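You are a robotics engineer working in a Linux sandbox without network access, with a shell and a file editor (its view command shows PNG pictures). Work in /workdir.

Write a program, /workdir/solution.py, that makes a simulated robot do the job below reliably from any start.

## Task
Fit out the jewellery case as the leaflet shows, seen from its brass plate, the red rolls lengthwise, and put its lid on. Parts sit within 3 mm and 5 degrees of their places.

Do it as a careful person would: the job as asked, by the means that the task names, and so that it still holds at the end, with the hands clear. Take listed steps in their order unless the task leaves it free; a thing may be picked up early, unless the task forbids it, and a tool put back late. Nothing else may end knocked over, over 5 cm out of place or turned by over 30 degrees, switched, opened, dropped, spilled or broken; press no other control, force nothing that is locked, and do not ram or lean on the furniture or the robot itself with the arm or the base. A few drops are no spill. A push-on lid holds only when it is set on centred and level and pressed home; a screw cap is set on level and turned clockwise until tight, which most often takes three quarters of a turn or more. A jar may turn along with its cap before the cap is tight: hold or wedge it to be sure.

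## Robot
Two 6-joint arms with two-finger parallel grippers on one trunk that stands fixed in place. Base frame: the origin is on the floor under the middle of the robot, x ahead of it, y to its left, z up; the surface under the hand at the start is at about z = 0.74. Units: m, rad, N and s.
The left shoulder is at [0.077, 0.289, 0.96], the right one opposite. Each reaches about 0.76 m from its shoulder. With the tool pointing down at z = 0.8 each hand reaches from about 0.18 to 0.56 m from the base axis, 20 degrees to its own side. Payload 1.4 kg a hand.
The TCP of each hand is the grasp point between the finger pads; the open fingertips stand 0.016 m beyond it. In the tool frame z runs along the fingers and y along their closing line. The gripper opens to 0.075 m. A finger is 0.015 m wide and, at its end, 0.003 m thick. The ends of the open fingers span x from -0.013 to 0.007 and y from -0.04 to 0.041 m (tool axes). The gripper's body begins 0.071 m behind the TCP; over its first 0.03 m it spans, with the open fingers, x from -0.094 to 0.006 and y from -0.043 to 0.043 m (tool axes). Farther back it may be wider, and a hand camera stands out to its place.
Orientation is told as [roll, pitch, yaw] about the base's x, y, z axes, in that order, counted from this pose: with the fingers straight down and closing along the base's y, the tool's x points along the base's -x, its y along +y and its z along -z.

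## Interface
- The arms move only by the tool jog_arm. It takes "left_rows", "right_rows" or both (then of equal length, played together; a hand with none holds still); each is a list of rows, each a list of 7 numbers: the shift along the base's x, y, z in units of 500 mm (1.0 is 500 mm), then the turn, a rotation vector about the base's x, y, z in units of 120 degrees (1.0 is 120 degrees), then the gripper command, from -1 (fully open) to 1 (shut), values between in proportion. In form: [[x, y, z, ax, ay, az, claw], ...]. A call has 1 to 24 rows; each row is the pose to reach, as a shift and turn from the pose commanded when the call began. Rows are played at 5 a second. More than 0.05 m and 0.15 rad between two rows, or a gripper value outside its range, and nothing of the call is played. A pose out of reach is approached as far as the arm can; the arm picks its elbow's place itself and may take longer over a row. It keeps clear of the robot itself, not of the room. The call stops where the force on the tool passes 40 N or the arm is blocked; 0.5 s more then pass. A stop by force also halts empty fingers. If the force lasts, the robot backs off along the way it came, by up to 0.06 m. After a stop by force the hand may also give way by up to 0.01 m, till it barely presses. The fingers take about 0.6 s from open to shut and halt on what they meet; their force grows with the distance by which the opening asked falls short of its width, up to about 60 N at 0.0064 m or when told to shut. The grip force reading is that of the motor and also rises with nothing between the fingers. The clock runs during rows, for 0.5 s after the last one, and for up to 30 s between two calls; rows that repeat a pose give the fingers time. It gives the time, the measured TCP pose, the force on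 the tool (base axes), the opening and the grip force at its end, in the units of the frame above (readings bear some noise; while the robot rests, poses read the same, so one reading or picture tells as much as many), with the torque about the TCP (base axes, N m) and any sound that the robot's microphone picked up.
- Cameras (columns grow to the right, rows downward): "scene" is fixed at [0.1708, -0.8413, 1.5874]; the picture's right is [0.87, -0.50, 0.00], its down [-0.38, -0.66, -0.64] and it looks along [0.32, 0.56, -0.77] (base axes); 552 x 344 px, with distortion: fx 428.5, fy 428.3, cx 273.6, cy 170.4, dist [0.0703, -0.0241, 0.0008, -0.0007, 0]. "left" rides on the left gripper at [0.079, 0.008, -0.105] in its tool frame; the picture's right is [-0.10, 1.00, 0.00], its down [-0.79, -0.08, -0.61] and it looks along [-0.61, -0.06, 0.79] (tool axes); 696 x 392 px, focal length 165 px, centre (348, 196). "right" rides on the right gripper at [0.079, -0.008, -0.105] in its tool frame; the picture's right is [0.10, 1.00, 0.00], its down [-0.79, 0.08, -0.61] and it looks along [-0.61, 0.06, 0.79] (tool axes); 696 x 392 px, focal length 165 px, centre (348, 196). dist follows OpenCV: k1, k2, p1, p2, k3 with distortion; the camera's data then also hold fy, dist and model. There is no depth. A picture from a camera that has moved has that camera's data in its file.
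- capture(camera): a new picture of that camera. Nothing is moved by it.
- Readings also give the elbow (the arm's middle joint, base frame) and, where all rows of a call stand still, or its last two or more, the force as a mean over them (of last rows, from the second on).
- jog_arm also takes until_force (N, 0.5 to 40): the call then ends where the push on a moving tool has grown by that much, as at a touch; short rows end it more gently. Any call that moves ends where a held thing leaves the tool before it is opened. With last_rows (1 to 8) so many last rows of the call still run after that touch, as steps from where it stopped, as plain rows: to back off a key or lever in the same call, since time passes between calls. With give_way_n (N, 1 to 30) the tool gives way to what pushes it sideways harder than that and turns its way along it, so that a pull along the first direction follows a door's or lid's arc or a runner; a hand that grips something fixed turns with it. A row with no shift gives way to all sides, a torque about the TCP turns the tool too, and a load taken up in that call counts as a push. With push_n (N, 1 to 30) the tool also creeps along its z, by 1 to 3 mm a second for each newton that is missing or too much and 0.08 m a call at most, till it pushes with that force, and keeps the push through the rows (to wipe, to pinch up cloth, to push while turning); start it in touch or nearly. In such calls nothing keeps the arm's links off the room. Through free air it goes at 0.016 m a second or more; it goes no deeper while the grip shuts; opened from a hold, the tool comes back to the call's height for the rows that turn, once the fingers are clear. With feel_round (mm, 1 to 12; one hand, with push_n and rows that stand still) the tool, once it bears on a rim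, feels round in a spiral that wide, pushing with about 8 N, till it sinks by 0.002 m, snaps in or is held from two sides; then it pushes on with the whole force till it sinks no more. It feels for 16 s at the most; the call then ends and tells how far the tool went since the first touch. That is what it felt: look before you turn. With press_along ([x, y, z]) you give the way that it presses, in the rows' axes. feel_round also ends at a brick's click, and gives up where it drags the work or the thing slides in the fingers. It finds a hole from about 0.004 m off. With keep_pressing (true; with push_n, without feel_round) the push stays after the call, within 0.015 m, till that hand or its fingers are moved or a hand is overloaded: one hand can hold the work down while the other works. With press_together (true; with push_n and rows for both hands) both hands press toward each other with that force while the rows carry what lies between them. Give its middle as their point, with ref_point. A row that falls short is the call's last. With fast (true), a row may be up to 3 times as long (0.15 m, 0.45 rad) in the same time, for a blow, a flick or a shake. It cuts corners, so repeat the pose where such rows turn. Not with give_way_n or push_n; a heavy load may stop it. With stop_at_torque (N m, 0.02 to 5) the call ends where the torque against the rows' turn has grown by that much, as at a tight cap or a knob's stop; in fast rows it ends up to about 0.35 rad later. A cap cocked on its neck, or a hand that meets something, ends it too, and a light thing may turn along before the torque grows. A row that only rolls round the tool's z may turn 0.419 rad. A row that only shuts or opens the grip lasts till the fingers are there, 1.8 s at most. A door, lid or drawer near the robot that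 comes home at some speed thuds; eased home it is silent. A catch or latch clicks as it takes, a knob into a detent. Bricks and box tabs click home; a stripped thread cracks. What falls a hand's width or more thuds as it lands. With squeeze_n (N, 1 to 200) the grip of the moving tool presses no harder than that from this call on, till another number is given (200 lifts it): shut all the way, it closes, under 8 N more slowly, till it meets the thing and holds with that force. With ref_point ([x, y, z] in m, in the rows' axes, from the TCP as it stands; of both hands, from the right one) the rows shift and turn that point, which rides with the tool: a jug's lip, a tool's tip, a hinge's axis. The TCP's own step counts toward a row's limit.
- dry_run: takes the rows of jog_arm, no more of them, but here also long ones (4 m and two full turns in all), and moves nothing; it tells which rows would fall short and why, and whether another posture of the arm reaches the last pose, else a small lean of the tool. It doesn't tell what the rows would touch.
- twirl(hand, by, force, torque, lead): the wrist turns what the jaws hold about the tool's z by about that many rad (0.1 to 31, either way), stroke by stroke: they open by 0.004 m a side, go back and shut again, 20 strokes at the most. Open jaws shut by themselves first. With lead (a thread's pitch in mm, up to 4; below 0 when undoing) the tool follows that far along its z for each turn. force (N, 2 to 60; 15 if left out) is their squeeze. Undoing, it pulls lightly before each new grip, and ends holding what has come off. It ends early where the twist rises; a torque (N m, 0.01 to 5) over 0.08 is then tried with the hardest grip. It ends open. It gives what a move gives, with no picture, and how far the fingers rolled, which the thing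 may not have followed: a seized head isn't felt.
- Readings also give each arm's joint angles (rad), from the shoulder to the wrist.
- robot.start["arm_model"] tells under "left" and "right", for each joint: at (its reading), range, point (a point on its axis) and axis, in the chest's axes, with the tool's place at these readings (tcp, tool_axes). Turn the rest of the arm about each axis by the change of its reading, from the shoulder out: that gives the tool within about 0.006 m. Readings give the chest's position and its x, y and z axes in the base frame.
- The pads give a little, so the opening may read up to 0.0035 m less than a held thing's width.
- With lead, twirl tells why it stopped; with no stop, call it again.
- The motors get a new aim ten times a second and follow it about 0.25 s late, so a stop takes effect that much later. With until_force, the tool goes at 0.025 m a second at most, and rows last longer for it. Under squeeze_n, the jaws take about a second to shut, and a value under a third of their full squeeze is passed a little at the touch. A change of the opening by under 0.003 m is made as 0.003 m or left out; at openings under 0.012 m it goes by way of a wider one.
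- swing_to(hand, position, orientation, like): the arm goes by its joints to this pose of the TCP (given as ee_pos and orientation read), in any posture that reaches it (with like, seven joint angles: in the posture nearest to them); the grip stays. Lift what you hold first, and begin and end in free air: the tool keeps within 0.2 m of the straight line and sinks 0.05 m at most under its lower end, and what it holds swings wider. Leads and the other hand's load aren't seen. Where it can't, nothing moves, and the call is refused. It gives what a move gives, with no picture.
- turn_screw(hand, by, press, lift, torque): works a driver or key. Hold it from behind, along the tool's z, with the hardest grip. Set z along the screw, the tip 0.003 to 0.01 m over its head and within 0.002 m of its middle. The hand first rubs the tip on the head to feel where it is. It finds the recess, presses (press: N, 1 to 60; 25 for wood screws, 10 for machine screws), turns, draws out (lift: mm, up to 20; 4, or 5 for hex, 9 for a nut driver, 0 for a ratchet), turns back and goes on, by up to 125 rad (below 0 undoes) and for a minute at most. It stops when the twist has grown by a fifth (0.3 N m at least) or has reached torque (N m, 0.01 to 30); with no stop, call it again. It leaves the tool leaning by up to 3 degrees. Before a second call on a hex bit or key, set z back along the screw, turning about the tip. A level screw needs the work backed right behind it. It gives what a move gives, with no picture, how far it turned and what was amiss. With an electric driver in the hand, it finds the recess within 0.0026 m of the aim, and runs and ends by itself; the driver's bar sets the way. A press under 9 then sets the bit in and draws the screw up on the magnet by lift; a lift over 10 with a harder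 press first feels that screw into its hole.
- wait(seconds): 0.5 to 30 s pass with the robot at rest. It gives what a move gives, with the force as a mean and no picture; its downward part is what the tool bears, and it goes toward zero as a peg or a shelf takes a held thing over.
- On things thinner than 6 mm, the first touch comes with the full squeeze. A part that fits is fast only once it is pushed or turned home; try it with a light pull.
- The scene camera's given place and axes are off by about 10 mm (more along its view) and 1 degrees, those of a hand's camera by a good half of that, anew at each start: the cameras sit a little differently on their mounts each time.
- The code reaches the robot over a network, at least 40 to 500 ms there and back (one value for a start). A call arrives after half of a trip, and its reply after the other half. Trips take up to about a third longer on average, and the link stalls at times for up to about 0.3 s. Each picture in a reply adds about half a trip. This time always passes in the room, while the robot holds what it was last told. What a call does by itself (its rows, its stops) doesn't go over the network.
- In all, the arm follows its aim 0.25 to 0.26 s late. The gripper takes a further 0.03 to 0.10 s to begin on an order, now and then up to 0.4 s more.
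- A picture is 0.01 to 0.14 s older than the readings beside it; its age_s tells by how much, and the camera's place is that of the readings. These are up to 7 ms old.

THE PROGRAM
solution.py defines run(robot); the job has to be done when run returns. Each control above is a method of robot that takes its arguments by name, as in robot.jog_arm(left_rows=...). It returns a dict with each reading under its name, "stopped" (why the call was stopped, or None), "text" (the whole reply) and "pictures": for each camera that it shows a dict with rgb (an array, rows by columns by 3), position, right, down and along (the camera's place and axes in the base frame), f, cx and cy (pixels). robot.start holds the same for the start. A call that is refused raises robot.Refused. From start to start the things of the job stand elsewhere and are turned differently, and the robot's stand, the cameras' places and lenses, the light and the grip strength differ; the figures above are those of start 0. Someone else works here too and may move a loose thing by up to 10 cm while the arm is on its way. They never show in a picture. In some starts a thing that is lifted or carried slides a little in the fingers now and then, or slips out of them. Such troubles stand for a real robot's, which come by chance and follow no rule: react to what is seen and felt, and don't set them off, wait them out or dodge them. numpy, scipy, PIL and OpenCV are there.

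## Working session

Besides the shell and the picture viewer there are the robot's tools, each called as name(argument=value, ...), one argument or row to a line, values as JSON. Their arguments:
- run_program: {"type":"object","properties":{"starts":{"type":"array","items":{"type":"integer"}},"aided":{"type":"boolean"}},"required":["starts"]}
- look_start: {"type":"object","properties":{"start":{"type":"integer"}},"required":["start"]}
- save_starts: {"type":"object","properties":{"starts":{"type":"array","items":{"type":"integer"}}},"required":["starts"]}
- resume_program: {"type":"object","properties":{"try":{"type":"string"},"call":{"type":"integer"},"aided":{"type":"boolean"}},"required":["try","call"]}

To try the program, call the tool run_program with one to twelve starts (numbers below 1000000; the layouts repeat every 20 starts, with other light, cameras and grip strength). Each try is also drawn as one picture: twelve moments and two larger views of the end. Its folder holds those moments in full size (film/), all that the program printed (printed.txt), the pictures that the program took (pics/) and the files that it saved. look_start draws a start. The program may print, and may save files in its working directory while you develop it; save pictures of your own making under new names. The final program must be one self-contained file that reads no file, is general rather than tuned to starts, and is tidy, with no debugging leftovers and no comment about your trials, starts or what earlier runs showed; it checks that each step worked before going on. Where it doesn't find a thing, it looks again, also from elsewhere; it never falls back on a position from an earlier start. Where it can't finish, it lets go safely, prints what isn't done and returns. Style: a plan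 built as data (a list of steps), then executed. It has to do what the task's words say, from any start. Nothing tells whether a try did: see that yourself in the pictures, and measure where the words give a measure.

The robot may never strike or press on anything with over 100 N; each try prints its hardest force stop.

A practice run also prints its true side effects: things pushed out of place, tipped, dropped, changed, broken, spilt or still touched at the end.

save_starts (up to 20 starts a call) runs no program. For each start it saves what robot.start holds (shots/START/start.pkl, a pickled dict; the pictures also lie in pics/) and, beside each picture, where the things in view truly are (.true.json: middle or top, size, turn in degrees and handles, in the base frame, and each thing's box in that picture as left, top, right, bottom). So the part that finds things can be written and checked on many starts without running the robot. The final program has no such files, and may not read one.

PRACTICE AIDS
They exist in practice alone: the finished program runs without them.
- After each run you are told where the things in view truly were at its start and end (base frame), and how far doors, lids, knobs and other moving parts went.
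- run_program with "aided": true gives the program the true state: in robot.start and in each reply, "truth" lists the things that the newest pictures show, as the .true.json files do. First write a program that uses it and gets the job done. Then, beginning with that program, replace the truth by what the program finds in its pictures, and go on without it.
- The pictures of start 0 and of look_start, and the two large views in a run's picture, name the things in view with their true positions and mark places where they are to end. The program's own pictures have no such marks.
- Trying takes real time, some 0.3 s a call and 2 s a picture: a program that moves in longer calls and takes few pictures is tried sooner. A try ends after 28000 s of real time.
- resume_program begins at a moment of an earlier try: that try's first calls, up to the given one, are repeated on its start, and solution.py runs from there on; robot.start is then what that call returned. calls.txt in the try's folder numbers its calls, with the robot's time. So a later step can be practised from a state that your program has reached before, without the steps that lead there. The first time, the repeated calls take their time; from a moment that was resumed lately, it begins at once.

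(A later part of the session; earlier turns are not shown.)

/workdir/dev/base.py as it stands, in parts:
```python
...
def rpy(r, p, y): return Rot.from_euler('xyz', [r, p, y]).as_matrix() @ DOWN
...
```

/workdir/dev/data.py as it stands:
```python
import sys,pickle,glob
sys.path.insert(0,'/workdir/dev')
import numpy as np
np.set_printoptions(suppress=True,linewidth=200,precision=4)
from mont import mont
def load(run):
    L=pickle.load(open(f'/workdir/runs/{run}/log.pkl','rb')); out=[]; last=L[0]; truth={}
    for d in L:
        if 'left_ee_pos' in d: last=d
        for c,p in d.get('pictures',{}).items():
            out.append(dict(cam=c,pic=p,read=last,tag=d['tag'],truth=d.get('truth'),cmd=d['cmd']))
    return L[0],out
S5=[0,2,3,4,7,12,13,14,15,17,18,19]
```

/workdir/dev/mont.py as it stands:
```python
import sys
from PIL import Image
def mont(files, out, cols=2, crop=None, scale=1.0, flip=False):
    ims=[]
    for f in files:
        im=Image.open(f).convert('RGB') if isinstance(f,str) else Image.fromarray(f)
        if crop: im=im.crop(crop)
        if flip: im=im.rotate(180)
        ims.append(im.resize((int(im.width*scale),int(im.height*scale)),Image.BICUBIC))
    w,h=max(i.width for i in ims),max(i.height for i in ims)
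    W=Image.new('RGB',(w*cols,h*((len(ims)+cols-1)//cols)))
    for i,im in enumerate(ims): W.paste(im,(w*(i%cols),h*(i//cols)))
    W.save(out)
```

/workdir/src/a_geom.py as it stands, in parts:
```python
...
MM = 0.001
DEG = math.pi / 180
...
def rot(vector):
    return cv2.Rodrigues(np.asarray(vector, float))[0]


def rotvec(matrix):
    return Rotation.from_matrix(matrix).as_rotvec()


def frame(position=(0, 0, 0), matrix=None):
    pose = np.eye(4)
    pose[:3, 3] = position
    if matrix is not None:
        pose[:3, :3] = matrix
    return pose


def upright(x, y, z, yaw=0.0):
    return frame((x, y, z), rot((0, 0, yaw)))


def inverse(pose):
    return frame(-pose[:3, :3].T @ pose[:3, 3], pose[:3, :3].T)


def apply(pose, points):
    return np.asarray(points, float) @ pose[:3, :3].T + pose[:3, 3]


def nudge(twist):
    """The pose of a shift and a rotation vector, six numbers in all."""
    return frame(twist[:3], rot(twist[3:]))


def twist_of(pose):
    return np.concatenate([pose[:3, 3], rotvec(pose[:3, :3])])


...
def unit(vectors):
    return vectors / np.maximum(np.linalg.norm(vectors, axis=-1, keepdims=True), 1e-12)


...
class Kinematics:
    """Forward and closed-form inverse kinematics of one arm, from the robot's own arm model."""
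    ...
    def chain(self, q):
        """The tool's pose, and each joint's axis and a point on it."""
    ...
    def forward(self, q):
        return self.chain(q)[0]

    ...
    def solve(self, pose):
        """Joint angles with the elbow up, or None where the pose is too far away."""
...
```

View /workdir/v/a.png

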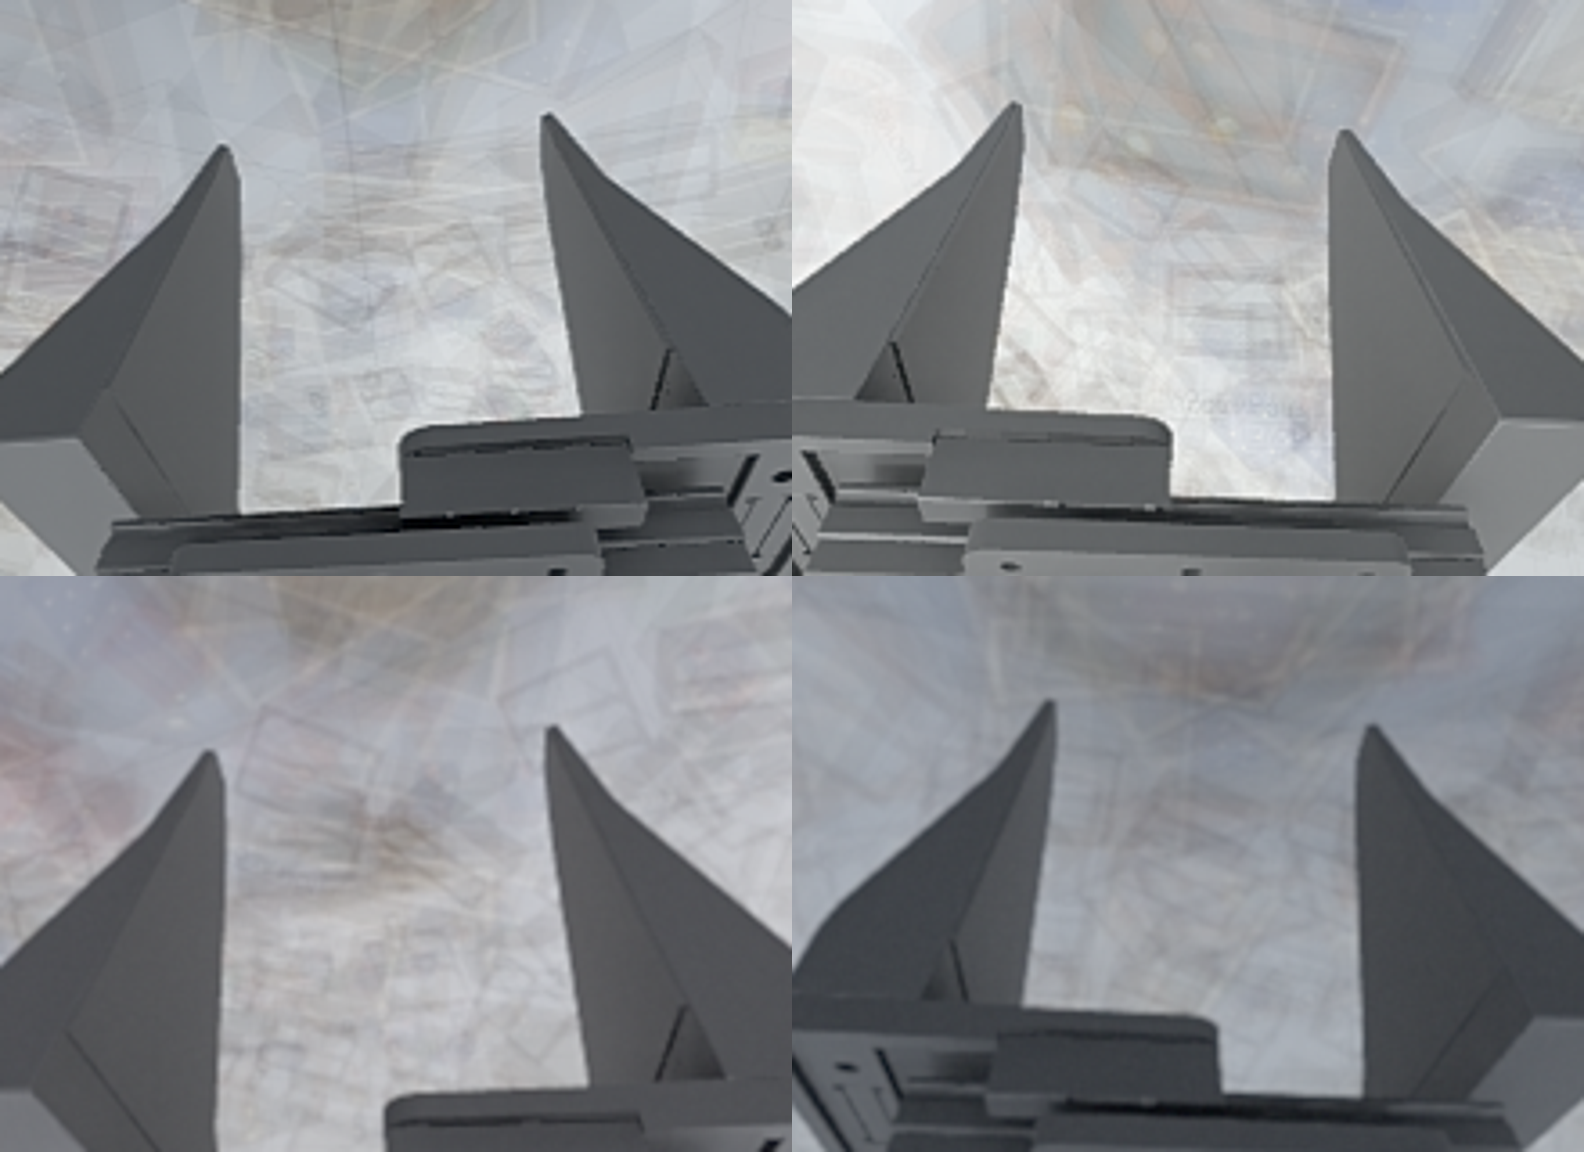

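View /workdir/v/b.png

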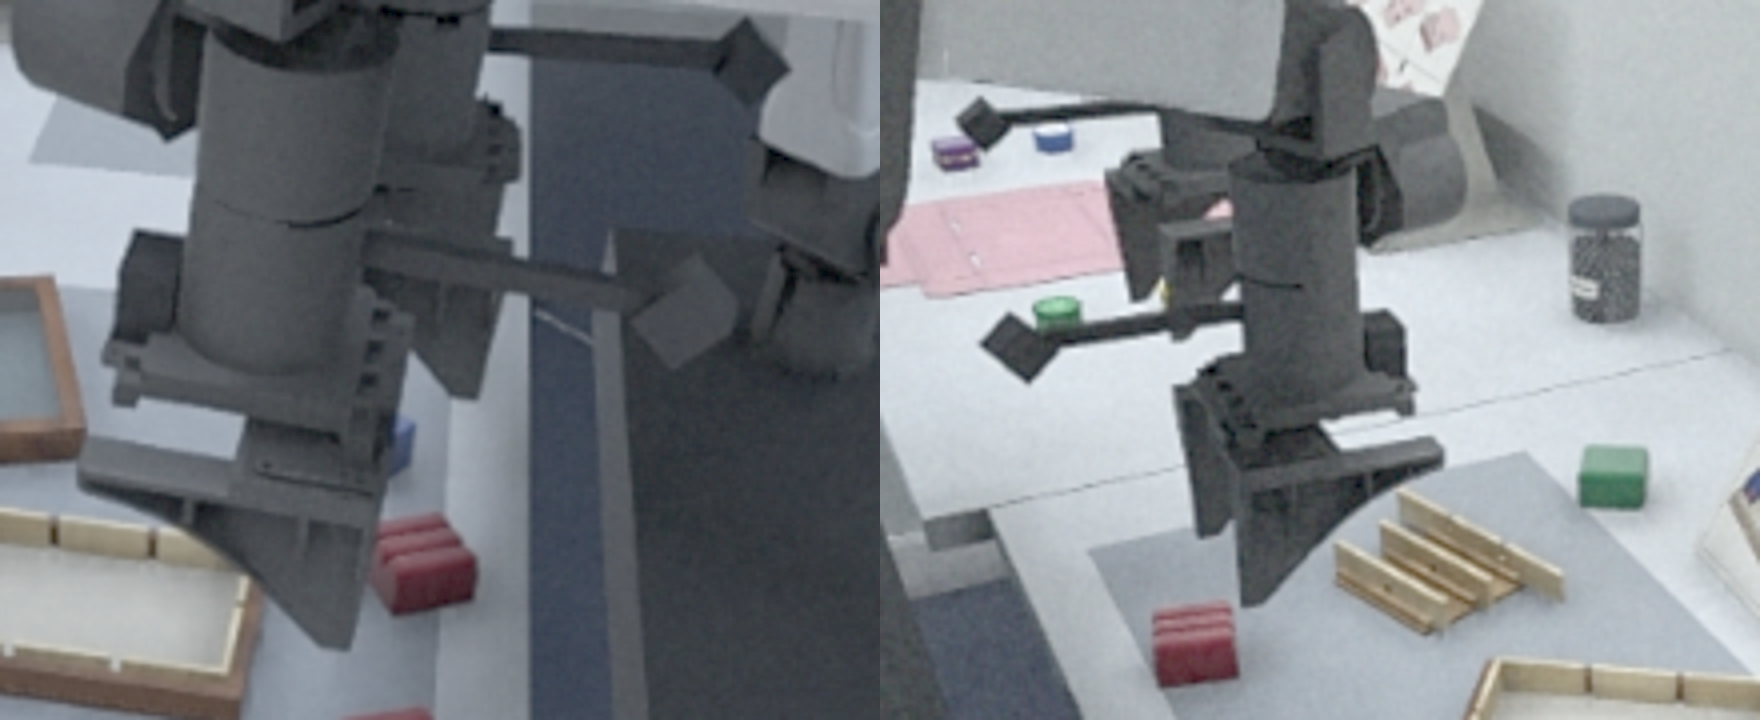

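```bash
cd /workdir; cat > dev/vis0.py <<'EOF'
import sys; sys.path.insert(0,'/workdir/src'); sys.path.insert(0,'/workdir/dev')
from a_geom import *
from data import *
from base import rpy
LUM=np.array([0.45,0.45,0.1])
def campose(p): return frame(p['position'],rot(rotvec(np.array([p['right'],p['down'],p['along']]).T)))
def toolpose(r,h): return frame(r[h+'_ee_pos'],rpy(*r[h+'_orientation']))
def proj(P,f=165.4,c=(347.5,195.5)): return P[...,:2]/np.maximum(P[...,2:],1e-3)*f+c
def sample(img,uv): return cv2.remap(img,uv[...,0].astype(np.float32),uv[...,1].astype(np.float32),cv2.INTER_CUBIC,borderMode=cv2.BORDER_REPLICATE)
def seg(a,b,inward,col,n=None,trim=0.0015,step=0.003):
    a=np.array(a,float);b=np.array(b,float);L=np.linalg.norm(b-a)
    t=np.linspace(trim/L,1-trim/L,n)[:,None] if n>1 else np.array([[0.5]])
    return np.hstack([a+(b-a)*t,np.tile(np.r_[(b-a)/L,inward,col],(len(t),1))])
def blocked(eye,P,boxes):
    d=eye-P; d=np.where(abs(d)<1e-9,1e-9,d)
    t0=(boxes[None,:,0]+2e-4-P[:,None])/d[:,None]; t1=(boxes[None,:,1]-2e-4-P[:,None])/d[:,None]
    lo=np.minimum(t0,t1).max(2); hi=np.maximum(t0,t1).min(2)
    return ((lo<hi)&(hi>0)&(lo<1)).any(1)
def measure(img,T,E,reach,minstep=3.0):
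    P=apply(T,E[:,:3]); uv=proj(P); t=unit(proj(P+E[:,3:6]@T[:3,:3].T*1e-4)-uv); i=proj(P+E[:,6:9]@T[:3,:3].T*1e-4)-uv
    n=np.c_[-t[:,1],t[:,0]]; n*=np.sign((n*i).sum(1))[:,None]
    s=np.arange(-reach-1.5,reach+1.51,0.5)
    prof=sum(sample(img,uv[:,None]+s[None,:,None]*n[:,None]+k*t[:,None]) for k in (-1,0,1))/3
    v=(prof*E[:,None,9:12]).sum(2); g=(v[:,3:]-v[:,:-3])/1.5; s=(s[3:]+s[:-3])/2
    pk=(g[:,1:-1]>=g[:,:-2])&(g[:,1:-1]>g[:,2:])&(g[:,1:-1]>minstep)
    sc=pk*np.sqrt(np.maximum(g[:,1:-1],0))*np.exp(-0.5*(s[1:-1]/(reach*0.8))**2); k=sc.argmax(1)+1; r=np.arange(len(E))
    a,b,c=g[r,k-1],g[r,k],g[r,k+1]; d=s[k]+0.25*(a-c)/np.minimum(a-2*b+c,-1e-6)
    ok=(sc.max(1)>0)&(P[:,2]>0.02)&(uv>4).all(1)&(uv<(691,387)).all(1)
    return uv+np.where(ok,d,0)[:,None]*n,n,ok
def draw(img,pts,box=None,S=5,cols=((0,255,0),(255,0,0),(0,255,255))):
    if box is None:
        a=np.vstack(pts); lo=np.clip(a.min(0)-15,0,(680,380)).astype(int); hi=np.clip(a.max(0)+15,10,(696,392)).astype(int); box=(*lo,*hi)
        S=min(780/(hi[0]-lo[0]),520/(hi[1]-lo[1]))
    im=cv2.resize(np.clip(img,0,255).astype(np.uint8)[box[1]:box[3],box[0]:box[2]],None,fx=S,fy=S,interpolation=cv2.INTER_CUBIC)
    for P,c in zip(pts,cols):
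        for u in P: cv2.circle(im,tuple(np.round(((u-box[:2]+0.5)*S-0.5)*16).astype(int).tolist()),18,c,-1,cv2.LINE_AA,4)
    return im
EOF
cat > dev/fingers.py <<'EOF'
from vis0 import *
ims=[];M={'left':[],'right':[]}
for s in S5:
    st,P=load(f'005_start{s}')
    for h in M:
        Q=[p for p in P if p['cam']==h]
        M[h]+=[twist_of(inverse(toolpose(p['read'],h))@campose(p['pic'])) for p in Q]
        ims.append((s,h,np.mean([p['pic']['rgb'] for p in Q if p['tag']!='shut'],0).astype(np.float32),[p['pic']['rgb'] for p in Q if p['tag']=='shut'][0].astype(np.float32)))
for h in M: print(h,np.mean(M[h],0),np.std(M[h],0)); M[h]=nudge(np.mean(M[h],0))
def model(x,w):
    xf,t0,x1,t1,z1,x2,t2,xb,x3=x*MM; zt=0.016; E=[]
    for s in (-1,1):
        y=lambda t:s*(w/2+t)
        E+=[seg((xf,y(t0),zt),(x1,y(t1),z1),(0,-s,0),-LUM,8,0.003),seg((x1,y(t1),z1),(x2,y(t2),-0.04),(0,-s,0),-LUM,12,0.003)]
        if w>0.03: E+=[seg((xb,y(0),zt),(x3,y(0),-0.02),(0,s,0),-LUM,12,0.003),seg((xf,y(0),zt),(xb,y(0),zt),(0,s,0),-LUM,2,0.003)]
        E+=[seg((xf,y(0),zt),(xf,y(t0),zt),(0,0,-1),-LUM,1)]*2
    return np.vstack(E)
x=np.array([5,3,6,9,-3,6,25,-4,-35.]); mt=np.zeros((len(ims),6))
for k,(s,h,im,sh) in enumerate(ims):
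    g=im@LUM; dark=g<0.5*(np.median(g[100:150,300:400])+np.median(g[300:330,320:380])); tips=[]
    for a,b in ((270,345),(350,430)):
        ys,xs=np.nonzero(dark[145:230,a:b]); tips.append((xs[ys==ys.min()].mean()+a,ys.min()+144.3))
    mt[k,:3]=least_squares(lambda t:(proj(apply(inverse(M[h]@frame(t)),[(0.005,-0.039,0.016),(0.005,0.039,0.016)]))-tips).ravel(),np.zeros(3)).x
for reach in (14,8,4,2,2):
    ms=[[measure(i,inverse(M[h]@nudge(mt[k])),model(x,w),reach,6) for i,w in ((im,0.075),(sh,0.0))] for k,(s,h,im,sh) in enumerate(ims)]
    def res(v):
        R=[]; m=v[10:].reshape(-1,6); Es=[model(v[:9],w)[:,:3] for w in (0.075,v[9]*MM)]
        for k,(s,h,im,sh) in enumerate(ims):
            T=inverse(M[h]@nudge(m[k]))
            for E,(uv,n,ok) in zip(Es,ms[k]): R.append((((proj(apply(T,E))-uv)*n).sum(1))[ok]/0.3)
            R.append(m[k]/[.005,.005,.007,.01,.01,.01]*0.7)
        return np.concatenate(R)
    r=least_squares(res,np.r_[x,0,mt.ravel()],loss='soft_l1',x_scale=np.r_[np.ones(10),np.full(mt.size,1e-3)],max_nfev=15)
    x=r.x[:9];mt=r.x[10:].reshape(-1,6); print(r.x[:10].round(2),np.median(abs(r.fun))*0.3)
print((mt*1e3).mean(0).round(1),(mt*1e3).std(0).round(1))
pickle.dump((M,x,{(s,h):M[h]@nudge(mt[k]) for k,(s,h,_,_) in enumerate(ims)}),open('dev/mounts.pkl','wb'))
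mont([draw(ims[k][2+j]*1.5,[proj(apply(inverse(M[ims[k][1]]@nudge(mt[k])),model(x,w)[:,:3]))],(240,140,460,300),3.5) for k in (4,17) for j,w in enumerate((0.075,0))],'v/a.png')
EOF
time python3 dev/fingers.py
```

```text
left [ 0.0792  0.0077 -0.1047 -0.4966 -0.5475  1.6012] [0.0006 0.0006 0.0003 0.0016 0.0014 0.0012]
right [ 0.0793 -0.0079 -0.1054 -0.5334 -0.4838  1.4149] [0.0007 0.0006 0.0005 0.002  0.0056 0.0018]
[  6.73   2.01   7.15  11.86 -19.77   6.57  19.32  -5.61 -31.79  -2.06] 0.10522354525080324
[  6.52   2.21   8.21   1.69   2.81   7.3   18.83  -5.55 -31.55  -1.47] 0.10806458543266567
[  6.74   2.55   7.79   3.7   -1.37   7.19  18.53  -5.57 -31.72  -1.47] 0.15780371055095796
[  6.67   2.55   7.29   5.55  -7.33   7.01  19.01  -5.74 -31.83  -1.66] 0.12209504614792824
[  6.68   2.48   7.13   6.8  -10.58   7.21  19.04  -5.72 -31.81  -1.66] 0.07107291636992796
[-0.1 -0.2  0.9 -0.3 -0.9 -0.1] [3.4 3.4 7.4 6.4 6.8 7.2]
real	0m16.832s
user	0m22.352s
sys	0m0.565s
```

View /workdir/v/a.png

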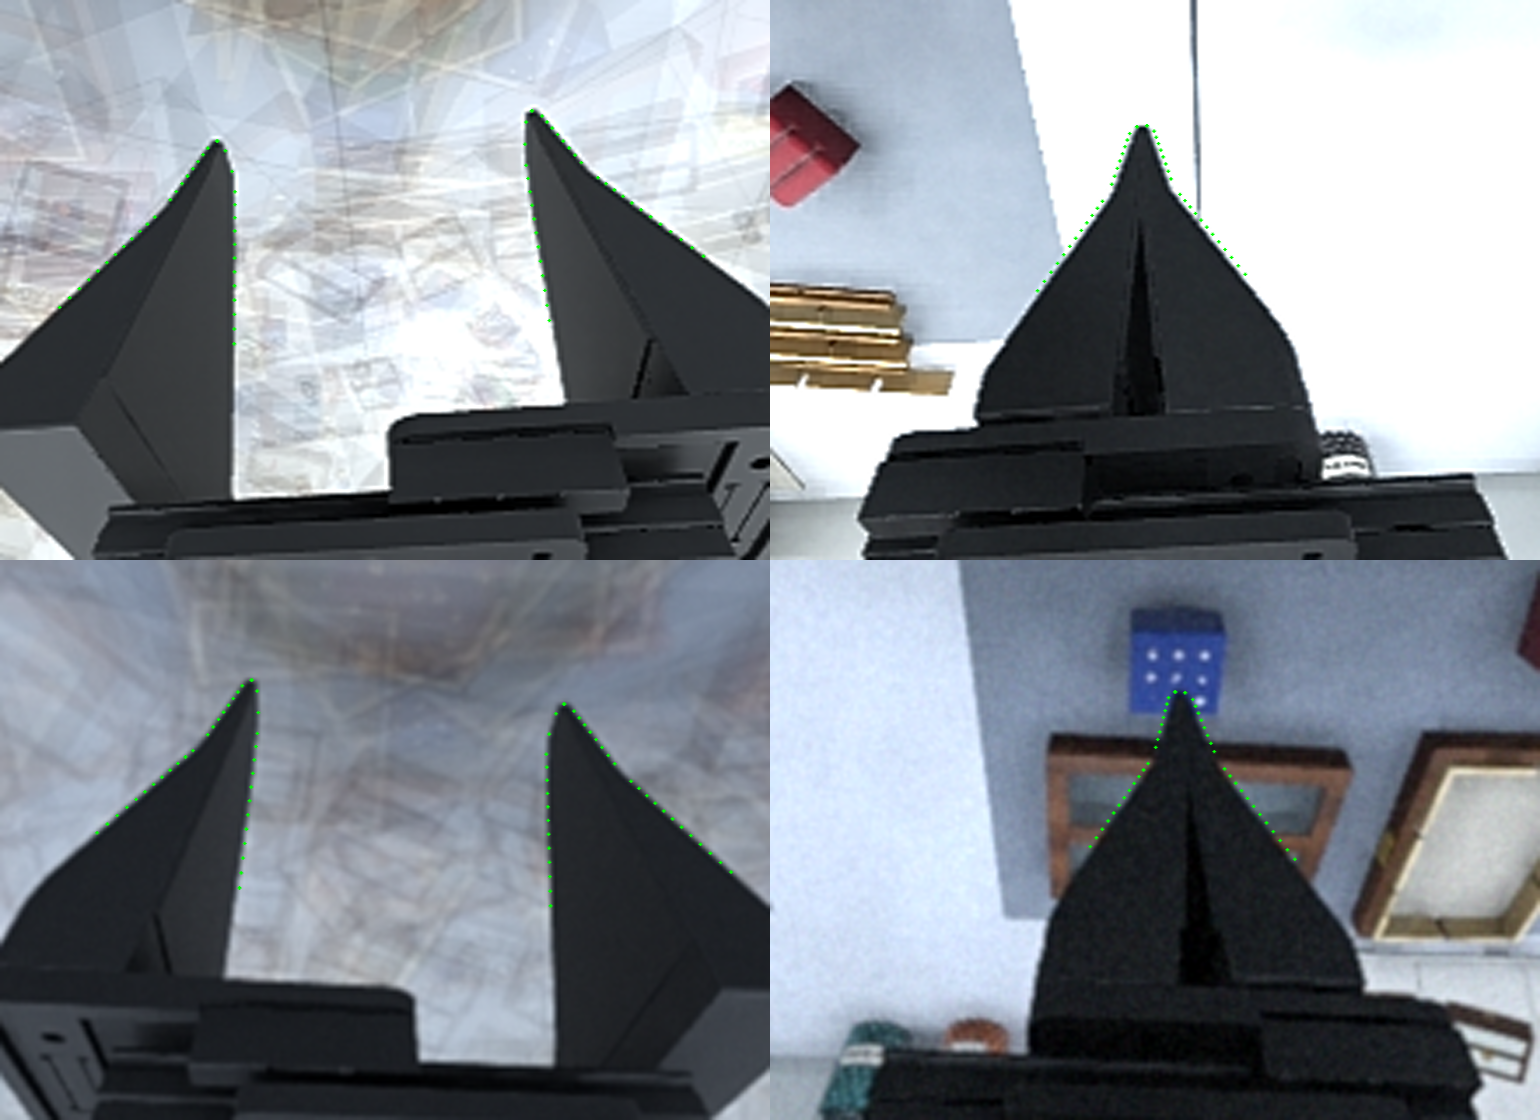

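```bash
cd /workdir; cat >> dev/vis0.py <<'EOF'
def handmask(mount,w):
    m=np.zeros((392,696),np.uint8); T=inverse(mount)
    for s in (-1,1):
        for part in ([(7,0,16),(7,2.5,16),(-6,0,16),(7,7.5,-13),(7,0,-13),(-27,0,-13)],[(7,7.5,-13),(7,0,-13),(-27,0,-13),(7,26,-56),(7,0,-56),(-70,0,-56)]):
            P=np.array(part)*MM; P[:,1]=s*(P[:,1]+w/2); cv2.fillConvexPoly(m,cv2.convexHull(np.round(proj(apply(T,P))).astype(np.int32)),1)
    P=np.array([(x,y,z) for x,y,z in itertools.product((0.009,-0.09),(-0.066,0.066),(-0.055,-0.09))]); P=proj(apply(T,P)); P=np.vstack([P,[(200,500),(500,500)]])
    cv2.fillConvexPoly(m,cv2.convexHull(np.round(P).astype(np.int32)),1)
    return cv2.dilate(m,np.ones((7,7),np.uint8))>0
def inmask(m,uv): u=np.clip(np.round(uv),0,(695,391)).astype(int); return m[u[:,1],u[:,0]]
def rect(x0,x1,y0,y1,z,col,step=0.004,sides='abcd',n=None):
    nx,ny=n
    S=dict(a=((x0,y0,z),(x1,y0,z),(0,1,0),col,nx),b=((x0,y1,z),(x1,y1,z),(0,-1,0),col,nx),c=((x0,y0,z),(x0,y1,z),(1,0,0),col,ny),d=((x1,y0,z),(x1,y1,z),(-1,0,0),col,ny))
    return [seg(*S[k]) for k in sides]
def fitpose(img,T,E,boxes,mask,reaches=(6,4,3,2,2),prior=(0.02,0.1)):
    T0=T
    for reach in reaches:
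        uv,n,ok=measure(img,T,E,reach); ok&=~inmask(mask,uv)&~blocked(inverse(T)[:3,3],E[:,:3],boxes)
        r=least_squares(lambda v:np.r_[((proj(apply(T0@nudge(v),E[ok,:3]))-uv[ok])*n[ok]).sum(1),0.3*v/np.repeat(prior,3)],twist_of(inverse(T0)@T),loss='cauchy',f_scale=reach/5,x_scale=[.001]*3+[.01]*3)
        T=T0@nudge(r.x)
    return T,(abs(r.fun[:-6])<0.6).mean() if ok.any() else 0,ok.sum()
def wb(img):
    g=np.median(img[:170].reshape(-1,3)/np.maximum(img[:170].reshape(-1,3).mean(1,keepdims=True),1),0); return (img/g).astype(np.float32)
def bundle(views,model,x,free,iters=3,reach=2):
    for it in range(iters):
        E,B=model(x); H=np.zeros((len(free)+1,)*2); g=np.zeros(len(free)+1); allr=[]
        dE=[(model(x+np.eye(len(x))[j]*0.01)[0][:,:3]) for j in free]
        for v in views:
            v['T'],_,_=fitpose(v['img'],v['T'],E,B,v['mask'],(reach,)); T=v['T']
            uv,n,ok=measure(v['img'],T,E,reach); ok&=~inmask(v['mask'],uv)&~blocked(inverse(T)[:3,3],E[:,:3],B)
            f=lambda T,P:((proj(apply(T,P[ok]))-uv[ok])*n[ok]).sum(1)
            r=f(T,E[:,:3]); w=1/(1+(r/0.35)**2)
            Jp=np.array([(f(T@nudge(np.eye(6)[j]*1e-5),E[:,:3])-r)/1e-5 for j in range(6)]).T
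            Jx=np.array([(f(T,P)-r)/0.01 for P in dE]+[np.ones(len(r))]).T
            A=np.linalg.solve(Jp.T@(w[:,None]*Jp),Jp.T*w); Jx=Jx-Jp@(A@Jx); r2=r-Jp@(A@r)
            H+=Jx.T@(w[:,None]*Jx); g+=Jx.T@(w*r2); allr.append(r)
        d=-np.linalg.solve(H+1e-3*np.eye(len(g)),g); x=x.copy(); x[free]+=d[:-1]*1.3; print(x.round(2),'bloom',d[-1].round(2),np.median(abs(np.concatenate(allr))).round(3))
    return x
def show(v,E,B):
    T=v['T']; uv=proj(apply(T,E[:,:3])); ok=~inmask(v['mask'],uv)&~blocked(inverse(T)[:3,3],E[:,:3],B)
    return draw(v['img'],[uv[ok]])
EOF
cat > dev/casedims.py <<'EOF'
from vis0 import *
M,_,MT=pickle.load(open('dev/mounts.pkl','rb'))
WAL=np.array([0.6,-0.8,-0.6])
def model(x):
    ax,ay,hw,cx,cy,dx,dy,hl,hf,sw,sx=x*MM; E=[];B=[]
    for s in (-1,1):
        y0,y1=sorted((s*dy,s*cy))
        for (a,b),sd in zip(((-dx,-sx-sw),(-sx+sw,sx-sw),(sx+sw,dx)),('abd','abcd','abc')):
            E+=rect(a,b,y0,y1,hl,LUM,sides=sd,n=(10,2)); B.append(((a,y0,0),(b,y1,hl)))
        x0,x1=sorted((s*dx,s*cx))
        for (a,b),sd in zip(((-dy,-sw),(sw,dy)),('bcd','acd')):
            E+=rect(x0,x1,a,b,hl,LUM,sides=sd,n=(2,10)); B.append(((x0,a,0),(x1,b,hl)))
        y0,y1=sorted((s*cy,s*ay)); B.append(((-ax,y0,0),(ax,y1,hw)))
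        x0,x1=sorted((s*cx,s*ax)); B.append(((x0,-ay,0),(x1,ay,hw)))
    E+=rect(-ax,ax,-ay,ay,hw,np.array([1.5,-1,-.5]),n=(25,18))
    E+=rect(-dx,dx,-dy,dy,hf,np.array([0,0.2,0.8]),n=(20,14))
    E+=rect(-ax,ax,-ay,ay,0,-LUM,n=(12,8))
    return np.vstack(E),np.array(B)
x=np.array([99,69.5,24,90,60.5,86,56.5,31,6,3.2,29.5])
if __name__=='__main__':
  E,B=model(x); views=[]
  for s in S5:
    st,P=load(f'005_start{s}'); c=[t for t in st['truth'] if 'walnut' in t['name']][0]; W=upright(*c['centre'][:2],0.74,c['yaw']*DEG)
    for p in P:
        if p['tag']!='case': continue
        h=p['cam']; img=wb(p['pic']['rgb'].astype(np.float32)); mask=handmask(MT[s,h],0.075); tool=campose(p['pic'])@inverse(M[h]); T=inverse(tool@MT[s,h])@W
        g=cv2.GaussianBlur(img,(0,0),1.0); feat=np.clip((g[...,0]-g[...,2])/(g.sum(2)+20),-0.01,0.05)-0.025; feat[mask]=0
        G=np.array([(a,b,0.026) for a in np.linspace(-.125,.125,40) for b in np.linspace(-.095,.095,30)]); sg=np.where((abs(G[:,0])<.099)&(abs(G[:,1])<.07),1,-1.)
        best=max(((sample(feat,proj(apply(frame(matrix=rot((a,b,0)))@T,G))[None])[0]@sg,a,b) for a in np.arange(-.12,.12,.008) for b in np.arange(-.12,.12,.008)))
        T1=frame(matrix=rot((*best[1:],0)))@T
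        T1,q,n=max((fitpose(img,T1@upright(0,0,0,y),E,B,mask) for y in (-0.07,0,0.07)),key=lambda r:r[1]*r[2])
        views.append(dict(s=s,h=h,img=img,mask=mask,T=T1,q=q,n=n,tool=tool,W=W,cmd=p['cmd'][h],model=st['arm_model'][h]))
  print(np.array([v['q'] for v in views]).round(2))
  good=[v for v in views if v['q']>0.5]
  x=bundle(good,model,x,[1,2,3,4,5,6,7,8,9,10],5); E,B=model(x)
  for v in views: v['T'],v['q'],v['n']=fitpose(v['img'],v['T'],E,B,v['mask'])
  print(np.array([v['q'] for v in views]).round(2))
  mont([show(views[i],E,B) for i in (21,23,46,88)],'v/a.png')
  pickle.dump([{k:v[k] for k in v if k not in('img','mask')} for v in views],open('dev/caseviews.pkl','wb'))
EOF
time python3 dev/casedims.py
```

```text
[0.8  0.83 0.78 0.71 0.79 0.78 0.76 0.81 0.89 0.79 0.81 0.8  0.68 0.66 0.72 0.75 0.74 0.89 0.81 0.83 0.94 0.93 0.94 0.92 0.87 0.72 0.91 0.82 0.8  0.81 0.66 0.67 0.55 0.53 0.6  0.56 0.56 0.75 0.81
 0.89 0.78 0.81 0.79 0.73 0.8  0.8  0.71 0.88 0.89 0.8  0.89 0.89 0.85 0.81 0.89 0.87 0.75 0.7  0.61 0.9  0.83 0.76 0.78 0.75 0.8  0.8  0.73 0.87 0.85 0.81 0.84 0.75 0.79 0.75 0.79 0.8  0.76 0.86
 0.71 0.87 0.78 0.78 0.69 0.66 0.79 0.79 0.71 0.81 0.8  0.73 0.88 0.87 0.68 0.67 0.75 0.83 0.8  0.65 0.84 0.85 0.88 0.9  0.9  0.9  0.92 0.88 0.94 0.72 0.7  0.77 0.9  0.92 0.79 0.92 0.71 0.76 0.77
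 0.68 0.44 0.62]
[99.   69.33 21.42 90.05 60.48 86.49 56.92 29.41  4.84  3.21 29.59] bloom -0.18 0.237
[99.   69.3  21.23 90.14 60.55 86.55 56.95 29.63  5.36  3.19 29.61] bloom -0.18 0.252
[99.   69.29 21.11 90.16 60.56 86.57 56.96 29.7   5.53  3.19 29.62] bloom -0.18 0.241
[99.   69.27 21.06 90.16 60.56 86.58 56.97 29.73  5.59  3.19 29.62] bloom -0.18 0.241
[99.   69.26 21.04 90.16 60.57 86.58 56.97 29.76  5.62  3.2  29.62] bloom -0.18 0.241
[0.84 0.87 0.68 0.72 0.78 0.8  0.91 0.84 0.95 0.94 0.83 0.81 0.67 0.5  0.66 0.73 0.69 0.95 0.93 0.96 0.95 0.96 0.96 0.96 1.   0.69 0.75 0.97 0.9  0.93 0.71 0.75 0.52 0.56 0.62 0.65 0.63 0.87 0.94
 0.97 0.92 0.9  0.91 0.6  0.88 0.92 0.84 0.96 0.93 0.9  0.88 0.87 0.86 0.86 0.8  0.85 0.74 0.59 0.93 0.97 0.94 0.87 0.92 0.96 0.89 0.89 0.92 0.92 0.95 0.96 0.9  0.85 0.92 0.92 0.95 0.85 0.83 0.92
 0.94 0.97 0.89 0.83 0.83 0.5  0.77 0.9  0.81 0.81 0.95 0.76 0.88 0.86 0.66 0.67 0.79 0.83 0.81 0.69 0.91 0.91 0.97 0.96 0.85 0.83 0.94 0.93 0.96 0.74 0.73 0.74 0.97 0.97 0.8  0.93 0.91 0.9  0.8
 0.57 0.53 0.67]
real	0m34.445s
user	0m33.349s
sys	0m0.417s
```

View /workdir/v/a.png

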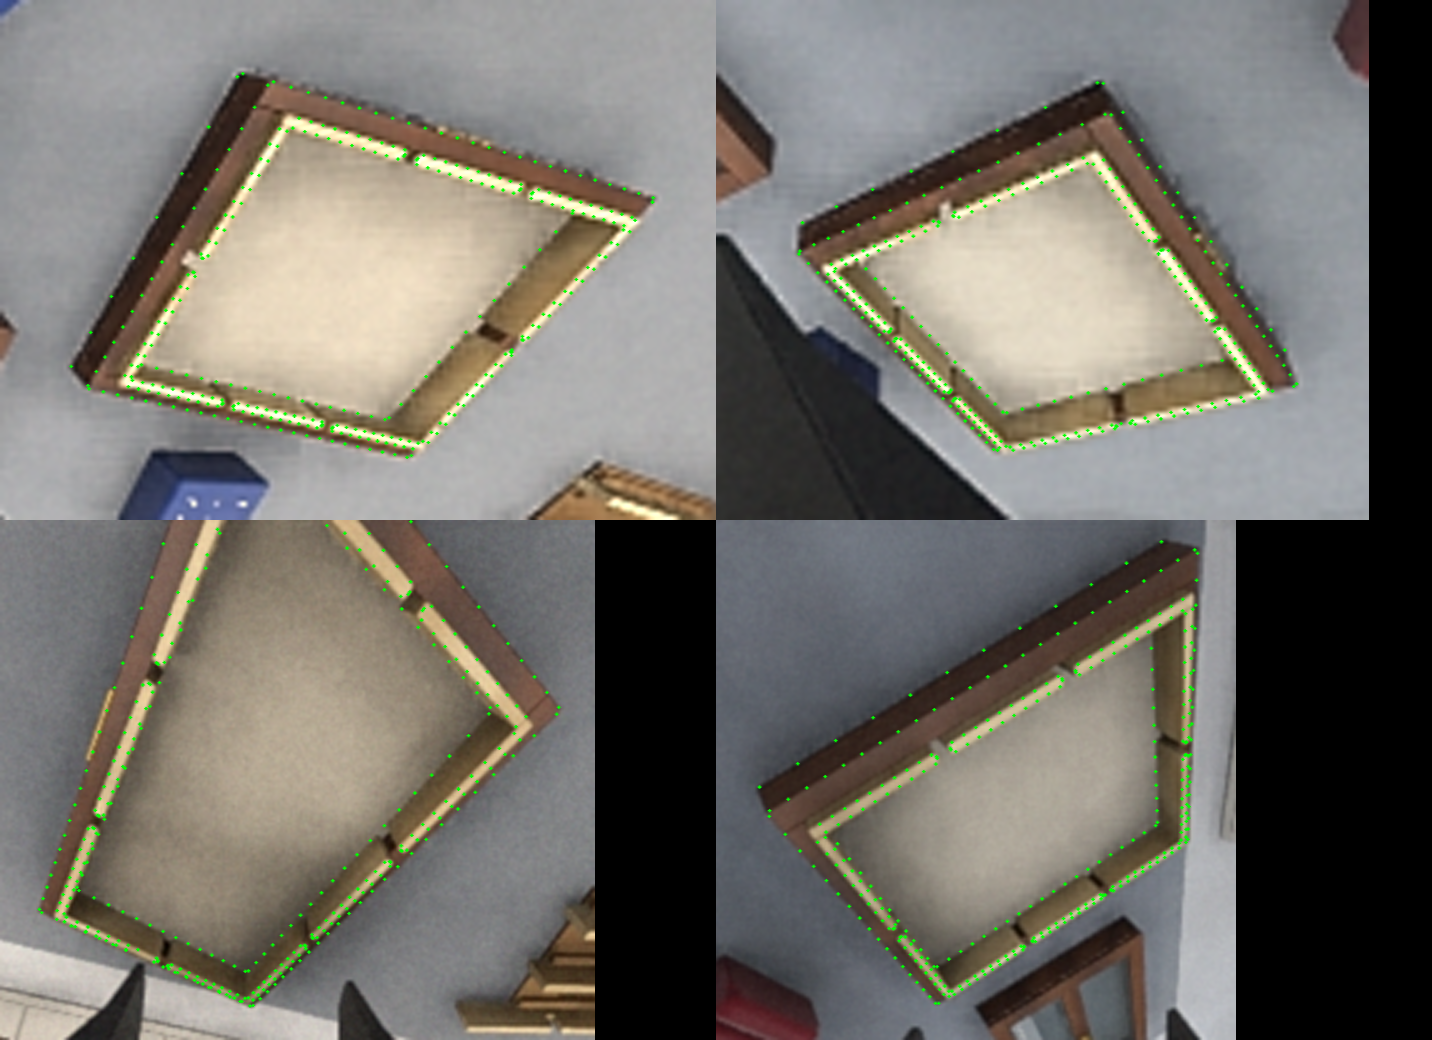

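```bash
cd /workdir; cat > dev/lens.py <<'EOF'
import vis0
from casedims import *
x=np.array([99,69.26,21.04,90.16,60.57,86.58,56.97,29.76,5.62,3.2,29.62]); E,B=model(x)
V=pickle.load(open('dev/caseviews.pkl','rb'))
def pj(P,k):
    u=P[...,:2]/np.maximum(P[...,2:],1e-3); r2=(u*u).sum(-1,keepdims=True)
    return u*(1+k[3]*r2)*165.4*(1+k[0])*[1,1+k[4]]+(347.5+k[1],195.5+k[2])
for s in S5[:8]:
    st,P=load(f'005_start{s}'); P=[p for p in P if p['tag']=='case']; vs=[v for v in V if v['s']==s]
    for v,p in zip(vs,P): v['img']=wb(p['pic']['rgb'].astype(np.float32)); v['mask']=handmask(MT[s,v['h']],0.075)
    vs=[v for v in vs if v['h']=='right']; k=np.zeros(6)
    for it in range(4):
        vis0.proj=lambda P:pj(P,k); ms=[]
        for v in vs:
            uv,n,ok=measure(v['img'],v['T'],E,3 if it<2 else 2); ok&=~inmask(v['mask'],uv)&~blocked(inverse(v['T'])[:3,3],E[:,:3],B); ms.append((E[ok,:3],uv[ok],n[ok]))
        f=lambda z:np.concatenate([((pj(apply(v['T']@nudge(z[6+6*i:12+6*i]),Pp),z)-uv)*n).sum(1)+z[5] for i,(v,(Pp,uv,n)) in enumerate(zip(vs,ms))])
        z0=np.r_[k,np.zeros(6*len(vs))]
        if it==0: r0=np.median(abs(f(z0)))
        r=least_squares(f,z0,loss='soft_l1',f_scale=0.3,x_scale='jac',max_nfev=12); k=r.x[:6]
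        for i,v in enumerate(vs): v['T']=v['T']@nudge(r.x[6+6*i:12+6*i])
    print(s,k.round(3),r0.round(3),np.median(abs(r.fun)).round(3))
EOF
time python3 dev/lens.py
```

```text
0 [-0.067  2.094 -3.254 -0.01   0.002 -0.365] 0.32 0.158
2 [-0.034  1.547 -4.391  0.001  0.004 -0.401] 0.347 0.19
3 [-0.025 -7.194  4.114 -0.023  0.016 -0.201] 0.182 0.111
4 [-0.049  2.319 -2.209  0.    -0.005 -0.528] 0.338 0.179
7 [-0.001 -0.224 -0.119  0.001  0.003 -0.26 ] 0.266 0.132
12 [ 0.004  0.986  0.779  0.01  -0.006 -0.242] 0.247 0.134
13 [-0.007 -0.028 -2.614  0.003  0.008 -0.203] 0.212 0.105
14 [-0.01   0.183 -2.517  0.001  0.006 -0.231] 0.245 0.106
real	0m6.468s
user	0m11.500s
sys	0m0.363s
```

```bash
cd /workdir; python3 - <<'EOF'
import re
s=open('dev/vis0.py').read()
s=s.replace("""        r=least_squares(lambda v:np.r_[((proj(apply(T0@nudge(v),E[ok,:3]))-uv[ok])*n[ok]).sum(1),0.3*v/np.repeat(prior,3)],twist_of(inverse(T0)@T),loss='cauchy',f_scale=reach/5,x_scale=[.001]*3+[.01]*3)
        T=T0@nudge(r.x)
    return T,(abs(r.fun[:-6])<0.6)""","""        r=least_squares(lambda v:np.r_[((proj(apply(T0@nudge(v[:6]),E[ok,:3]))-uv[ok])*n[ok]).sum(1)+v[6],0.3*v[:6]/np.repeat(prior,3)],np.r_[twist_of(inverse(T0)@T),-0.2],loss='cauchy',f_scale=reach/3,x_scale=[.001]*3+[.01]*3+[1])
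        T=T0@nudge(r.x[:6])
    return T,(abs(r.fun[:-6])<0.6)""").replace("reaches=(6,4,3,2,2)","reaches=(8,6,4,3,3,2,2)")
open('dev/vis0.py','w').write(s)
EOF
python3 dev/casedims.py | tail -5
cat > dev/kcal.py <<'EOF'
from vis0 import *
V=pickle.load(open('dev/caseviews.pkl','rb'))
def grav(K,q):
    T,A,P=K.chain(q); pts=[(P[1]+P[2])/2,(P[2]+P[3])/2,P[4],P[5],apply(T,(-0.04,0,-0.08))]; ms=[1.47,0.98,0.47,0.4,0.7]
    return np.array([sum(m*np.cross(p-P[j],(0,0,-9.81))@A[j] for i,(p,m) in enumerate(zip(pts,ms)) if i+1>=j) for j in range(6)])
if __name__=='__main__':
  for s in S5:
    vs=[v for v in V if v['s']==s and v['h']=='right' and v['q']>0.7]; K=Kinematics(vs[0]['model'],np.array([0,0,.96]))
    M,_,MT=pickle.load(open('dev/mounts.pkl','rb')); D=[]
    for v in vs:
        q=K.solve(v['tool']); true=v['W']@inverse(v['T'])@inverse(MT[s,'right']); qt=K.solve(true); qc=K.solve(frame(*v['cmd']))
        v.update(qq=q,true=true,e=qc-q,g=grav(K,q))
        if s in (3,14): print('  ',((true[:3,3]-v['tool'][:3,3])*1e3).round(1),np.degrees(rotvec(true[:3,:3]@v['tool'][:3,:3].T)).round(1),((qt-q)*1e3).round(0),(v['e']*1e3).round(0),v['g'].round(1))
    out=[]
    for mode in range(3):
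      def f(z):
        R=[]
        for v in vs:
            T=K.forward(v['qq']+z[:6]+(mode>0)*z[15:21]*v['g']+(mode>1)*z[21:27]*np.tanh(v['e']/0.008))@nudge(z[6:12]); W=v['W']@upright(z[12],z[13],0,z[14])
            R.append(twist_of(inverse(W)@T@MT[s,'right']@v['T'])/np.repeat([.001,.005],3))
        return np.r_[np.concatenate(R),z/np.r_[[.04]*6,[.002]*3,[.02]*3,.0005,.0005,.006,[.003]*3,[.01]*3,[.005]*6]]
      r=least_squares(f,np.zeros(27)); e=r.fun[:-27].reshape(-1,6); out.append(np.r_[e[:,:3].std(),e[:,3:].std()*.005/DEG].round(2))
      if mode==0: z=r.x
    print(s,len(vs),(z[:12]*1e3).round(0),*out)
EOF
python3 dev/kcal.py
```

```text
[99.   69.27 21.11 90.2  60.61 86.62 57.03 29.91  5.79  3.23 29.64] bloom -0.19 0.279
[0.95 0.93 0.95 0.97 0.94 0.94 0.99 0.95 0.98 0.95 0.95 0.92 0.9  0.92 0.91 0.92 0.9  0.98 0.95 0.96 0.96 0.95 0.96 0.97 0.83 0.95 0.89 0.98 0.9  0.93 0.95 0.95 0.88 0.85 0.87 0.88 0.86 0.94 0.97
 0.99 0.94 0.91 0.94 0.61 0.95 0.95 0.88 0.97 0.96 0.91 0.92 0.95 0.89 0.93 0.88 0.92 0.89 0.98 0.94 0.98 0.95 0.89 0.93 0.95 0.95 0.9  0.93 0.93 0.97 0.97 0.91 0.88 0.92 0.94 0.96 0.87 0.86 0.95
 0.96 0.98 0.91 0.88 0.92 0.56 0.84 0.94 0.84 0.94 0.97 0.94 0.9  0.92 0.84 0.87 0.93 0.89 0.97 0.92 0.96 0.92 0.97 0.97 0.99 0.98 0.99 0.93 0.99 0.95 0.96 0.94 0.97 0.98 0.94 0.95 0.94 0.92 0.95
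 0.57 0.59 0.95]
0 7 [-30.  -3.  -2. -45. -62. -19.   5.   3. -10.  15. -15. -17.] [1.65 0.39] [1.22 0.28] [0.99 0.28]
2 7 [-19.   4. -11.   2. -21.  51.   1.   1.  -5.   1.  -5.   7.] [1.02 0.32] [0.49 0.28] [0.49 0.27]
   [0.4 1.6 1.5] [ 1.4  0.9 -0.2] [ -3.  31. -54.  46. -17.   1.] [ 774.  284.  -75. -192.    2.  443.] [ 0.  10.1  5.2  0.2 -0.   0. ]
   [0.8 1.9 1.6] [ 1.3  0.9 -0.2] [ -2.  33. -57.  47. -16.   1.] [ 606.   98.  331. -413.    3. 1440.] [ 0.  10.   5.2  0.2 -0.   0. ]
   [1.  1.7 0.4] [ 1.3  1.2 -0.3] [ -1.  39. -62.  50. -13.   4.] [  605.  -273.   948. -1042.  -128.   863.] [ 0.  10.   5.2  0.2  0.  -0. ]
   [-2.9  0.3 -1.9] [ 1.2  1.1 -0.4] [ -9.  13. -13.  26. -13.   4.] [ 759.   64.  513. -771.   30.  893.] [0.  5.9 6.  0.9 0.  0. ]Traceback (most recent call last):
  File "/workdir/dev/kcal.py", line 13, in <module>
    if s in (3,14): print('  ',((true[:3,3]-v['tool'][:3,3])*1e3).round(1),np.degrees(rotvec(true[:3,:3]@v['tool'][:3,:3].T)).round(1),((qt-q)*1e3).round(0),(v['e']*1e3).round(0),v['g'].round(1))
                                                                                                                                         ~~^~
TypeError: unsupported operand type(s) for -: 'NoneType' and 'float'
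```

```bash
cd /workdir; python3 -c "
import sys; sys.path.insert(0,'dev')
from vis0 import *
for s in S5:
  L=pickle.load(open(f'runs/005_start{s}/log.pkl','rb'))
  print(s,[int(max(np.linalg.norm(d[h+'_ee_pos']-d['cmd'][h][0]) for h in ('left','right'))*1e3) for d in L if 'left_ee_pos' in d])
  if s==3:
    for d in L[:16]:
      if 'left_ee_pos' in d: print('   ',d['t'],d['right_ee_pos'],d['cmd']['right'][0],d['right_joint angles'],[l for l in d['text'].split('\n') if not l.startswith(('left_','right_','t:','chest','right joints'))])
"
```

```text
0 [0, 3, 5, 3, 268, 251, 247, 250, 252, 271, 271, 275, 262, 273, 272, 270, 270, 270, 270, 271, 271, 271, 271, 271, 271, 271, 271]
2 [0, 2, 3, 4, 322, 304, 299, 301, 303, 320, 318, 207, 200, 203, 153, 153, 153, 153, 154, 154, 154, 154, 154, 154, 154, 154, 154]
3 [0, 2, 4, 6, 346, 316, 309, 314, 311, 320, 316, 116, 168, 289, 308, 147, 147, 146, 146, 146, 146, 146, 146, 146, 146, 146, 146]
    0.0 [0.3537, -0.1705, 0.9579] [ 0.3537 -0.1705  0.9579] [0.361, 0.347, 0.0, 1.503, 1.292, 1.559, 0.353] []
    1.7 [0.3537, -0.1704, 0.9579] [ 0.3537 -0.1705  0.9579] [0.361, 0.347, 0.0, 1.503, 1.29, 1.559, 0.353] ["left joints allow a turn about the tool's z of: [1.571, -2.618]"]
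    3.7 [0.378, -0.1415, 0.9836] [ 0.38 -0.14  0.98] [0.408, 0.482, 0.0, 1.21, 1.44, 1.56, 0.405] []
    7.6 [0.3776, -0.4965, 0.9845] [ 0.38 -0.5   0.98] [-0.499, 0.562, 0.0, 1.084, 1.485, 1.571, -0.483] []
    9.3 [0.4098, -0.4578, 0.9876] [ 0.4598 -0.1308  0.8852] [-0.375, 0.611, 0.0, 0.991, 1.52, 1.569, -0.445] ['right hand out of reach, approached as far as the arm can: row 2 (row 2: joint 4 at its end (1 is at the shoulder); short by 0.01 m and 0.017 rad)']
    10.8 [0.4085, -0.4563, 0.9879] [ 0.4556 -0.1683  0.8656] [-0.377, 0.611, 0.0, 0.99, 1.525, 1.569, -0.414] ['right hand out of reach, approached as far as the arm can: row 1 (row 1: joint 4 at its end (1 is at the shoulder); short by 0.005 m and 0.035 rad)']
    12.5 [0.4083, -0.4588, 0.9908] [ 0.427  -0.1755  0.8664] [-0.387, 0.606, 0.0, 0.984, 1.527, 1.545, -0.459] ['right hand out of reach, approached as far as the arm can: row 2 (row 2: joint 4 at its end (1 is at the shoulder); short by 0.014 m and 0.087 rad)']
    15.6 [0.3662, -0.4466, 1.0108] [ 0.3871 -0.1616  0.8802] [-0.36, -0.01, 0.0, 1.744, 1.004, 1.541, -0.894] []
    18.8 [0.3828, -0.4061, 0.9957] [ 0.4048 -0.1233  0.8664] [-0.084, -0.124, 0.0, 2.009, 0.777, 1.801, -1.241] []
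4 [0, 3, 5, 5, 287, 264, 265, 264, 270, 288, 288, 192, 189, 190, 188, 185, 185, 185, 186, 186, 186, 186, 186, 186, 186, 186, 187]
7 [0, 3, 3, 4, 11, 12, 10, 8, 5, 6, 7, 14, 10, 5, 8, 8, 8, 15, 6, 6, 6, 14, 6, 8, 8, 5, 5]
12 [0, 4, 4, 4, 268, 249, 247, 251, 252, 272, 272, 277, 263, 246, 250, 247, 247, 247, 247, 247, 247, 247, 247, 247, 247, 248, 248]
13 [0, 5, 5, 5, 10, 10, 11, 11, 4, 8, 13, 15, 7, 5, 6, 4, 4, 7, 3, 3, 3, 6, 13, 9, 8, 4, 2]
14 [0, 4, 4, 4, 8, 5, 3, 3, 8, 3, 5, 7, 10, 2, 3, 4, 2, 2, 7, 17, 15, 15, 17, 12, 6, 6, 7]
15 [0, 1, 4, 3, 11, 3, 9, 8, 5, 6, 15, 13, 8, 2, 5, 5, 4, 8, 14, 10, 9, 4, 4, 4, 10, 4, 3]
17 [0, 2, 5, 5, 331, 311, 309, 310, 312, 328, 327, 251, 307, 336, 342, 283, 287, 287, 287, 287, 287, 287, 288, 288, 288, 288, 288]
18 [0, 2, 3, 5, 236, 222, 215, 216, 222, 245, 241, 192, 293, 288, 298, 280, 259, 258, 258, 258, 258, 258, 258, 257, 257, 257, 257]
19 [0, 3, 2, 3, 271, 256, 252, 254, 261, 282, 280, 192, 183, 182, 180, 181, 181, 181, 181, 181, 182, 182, 182, 182, 182, 182, 182]
```

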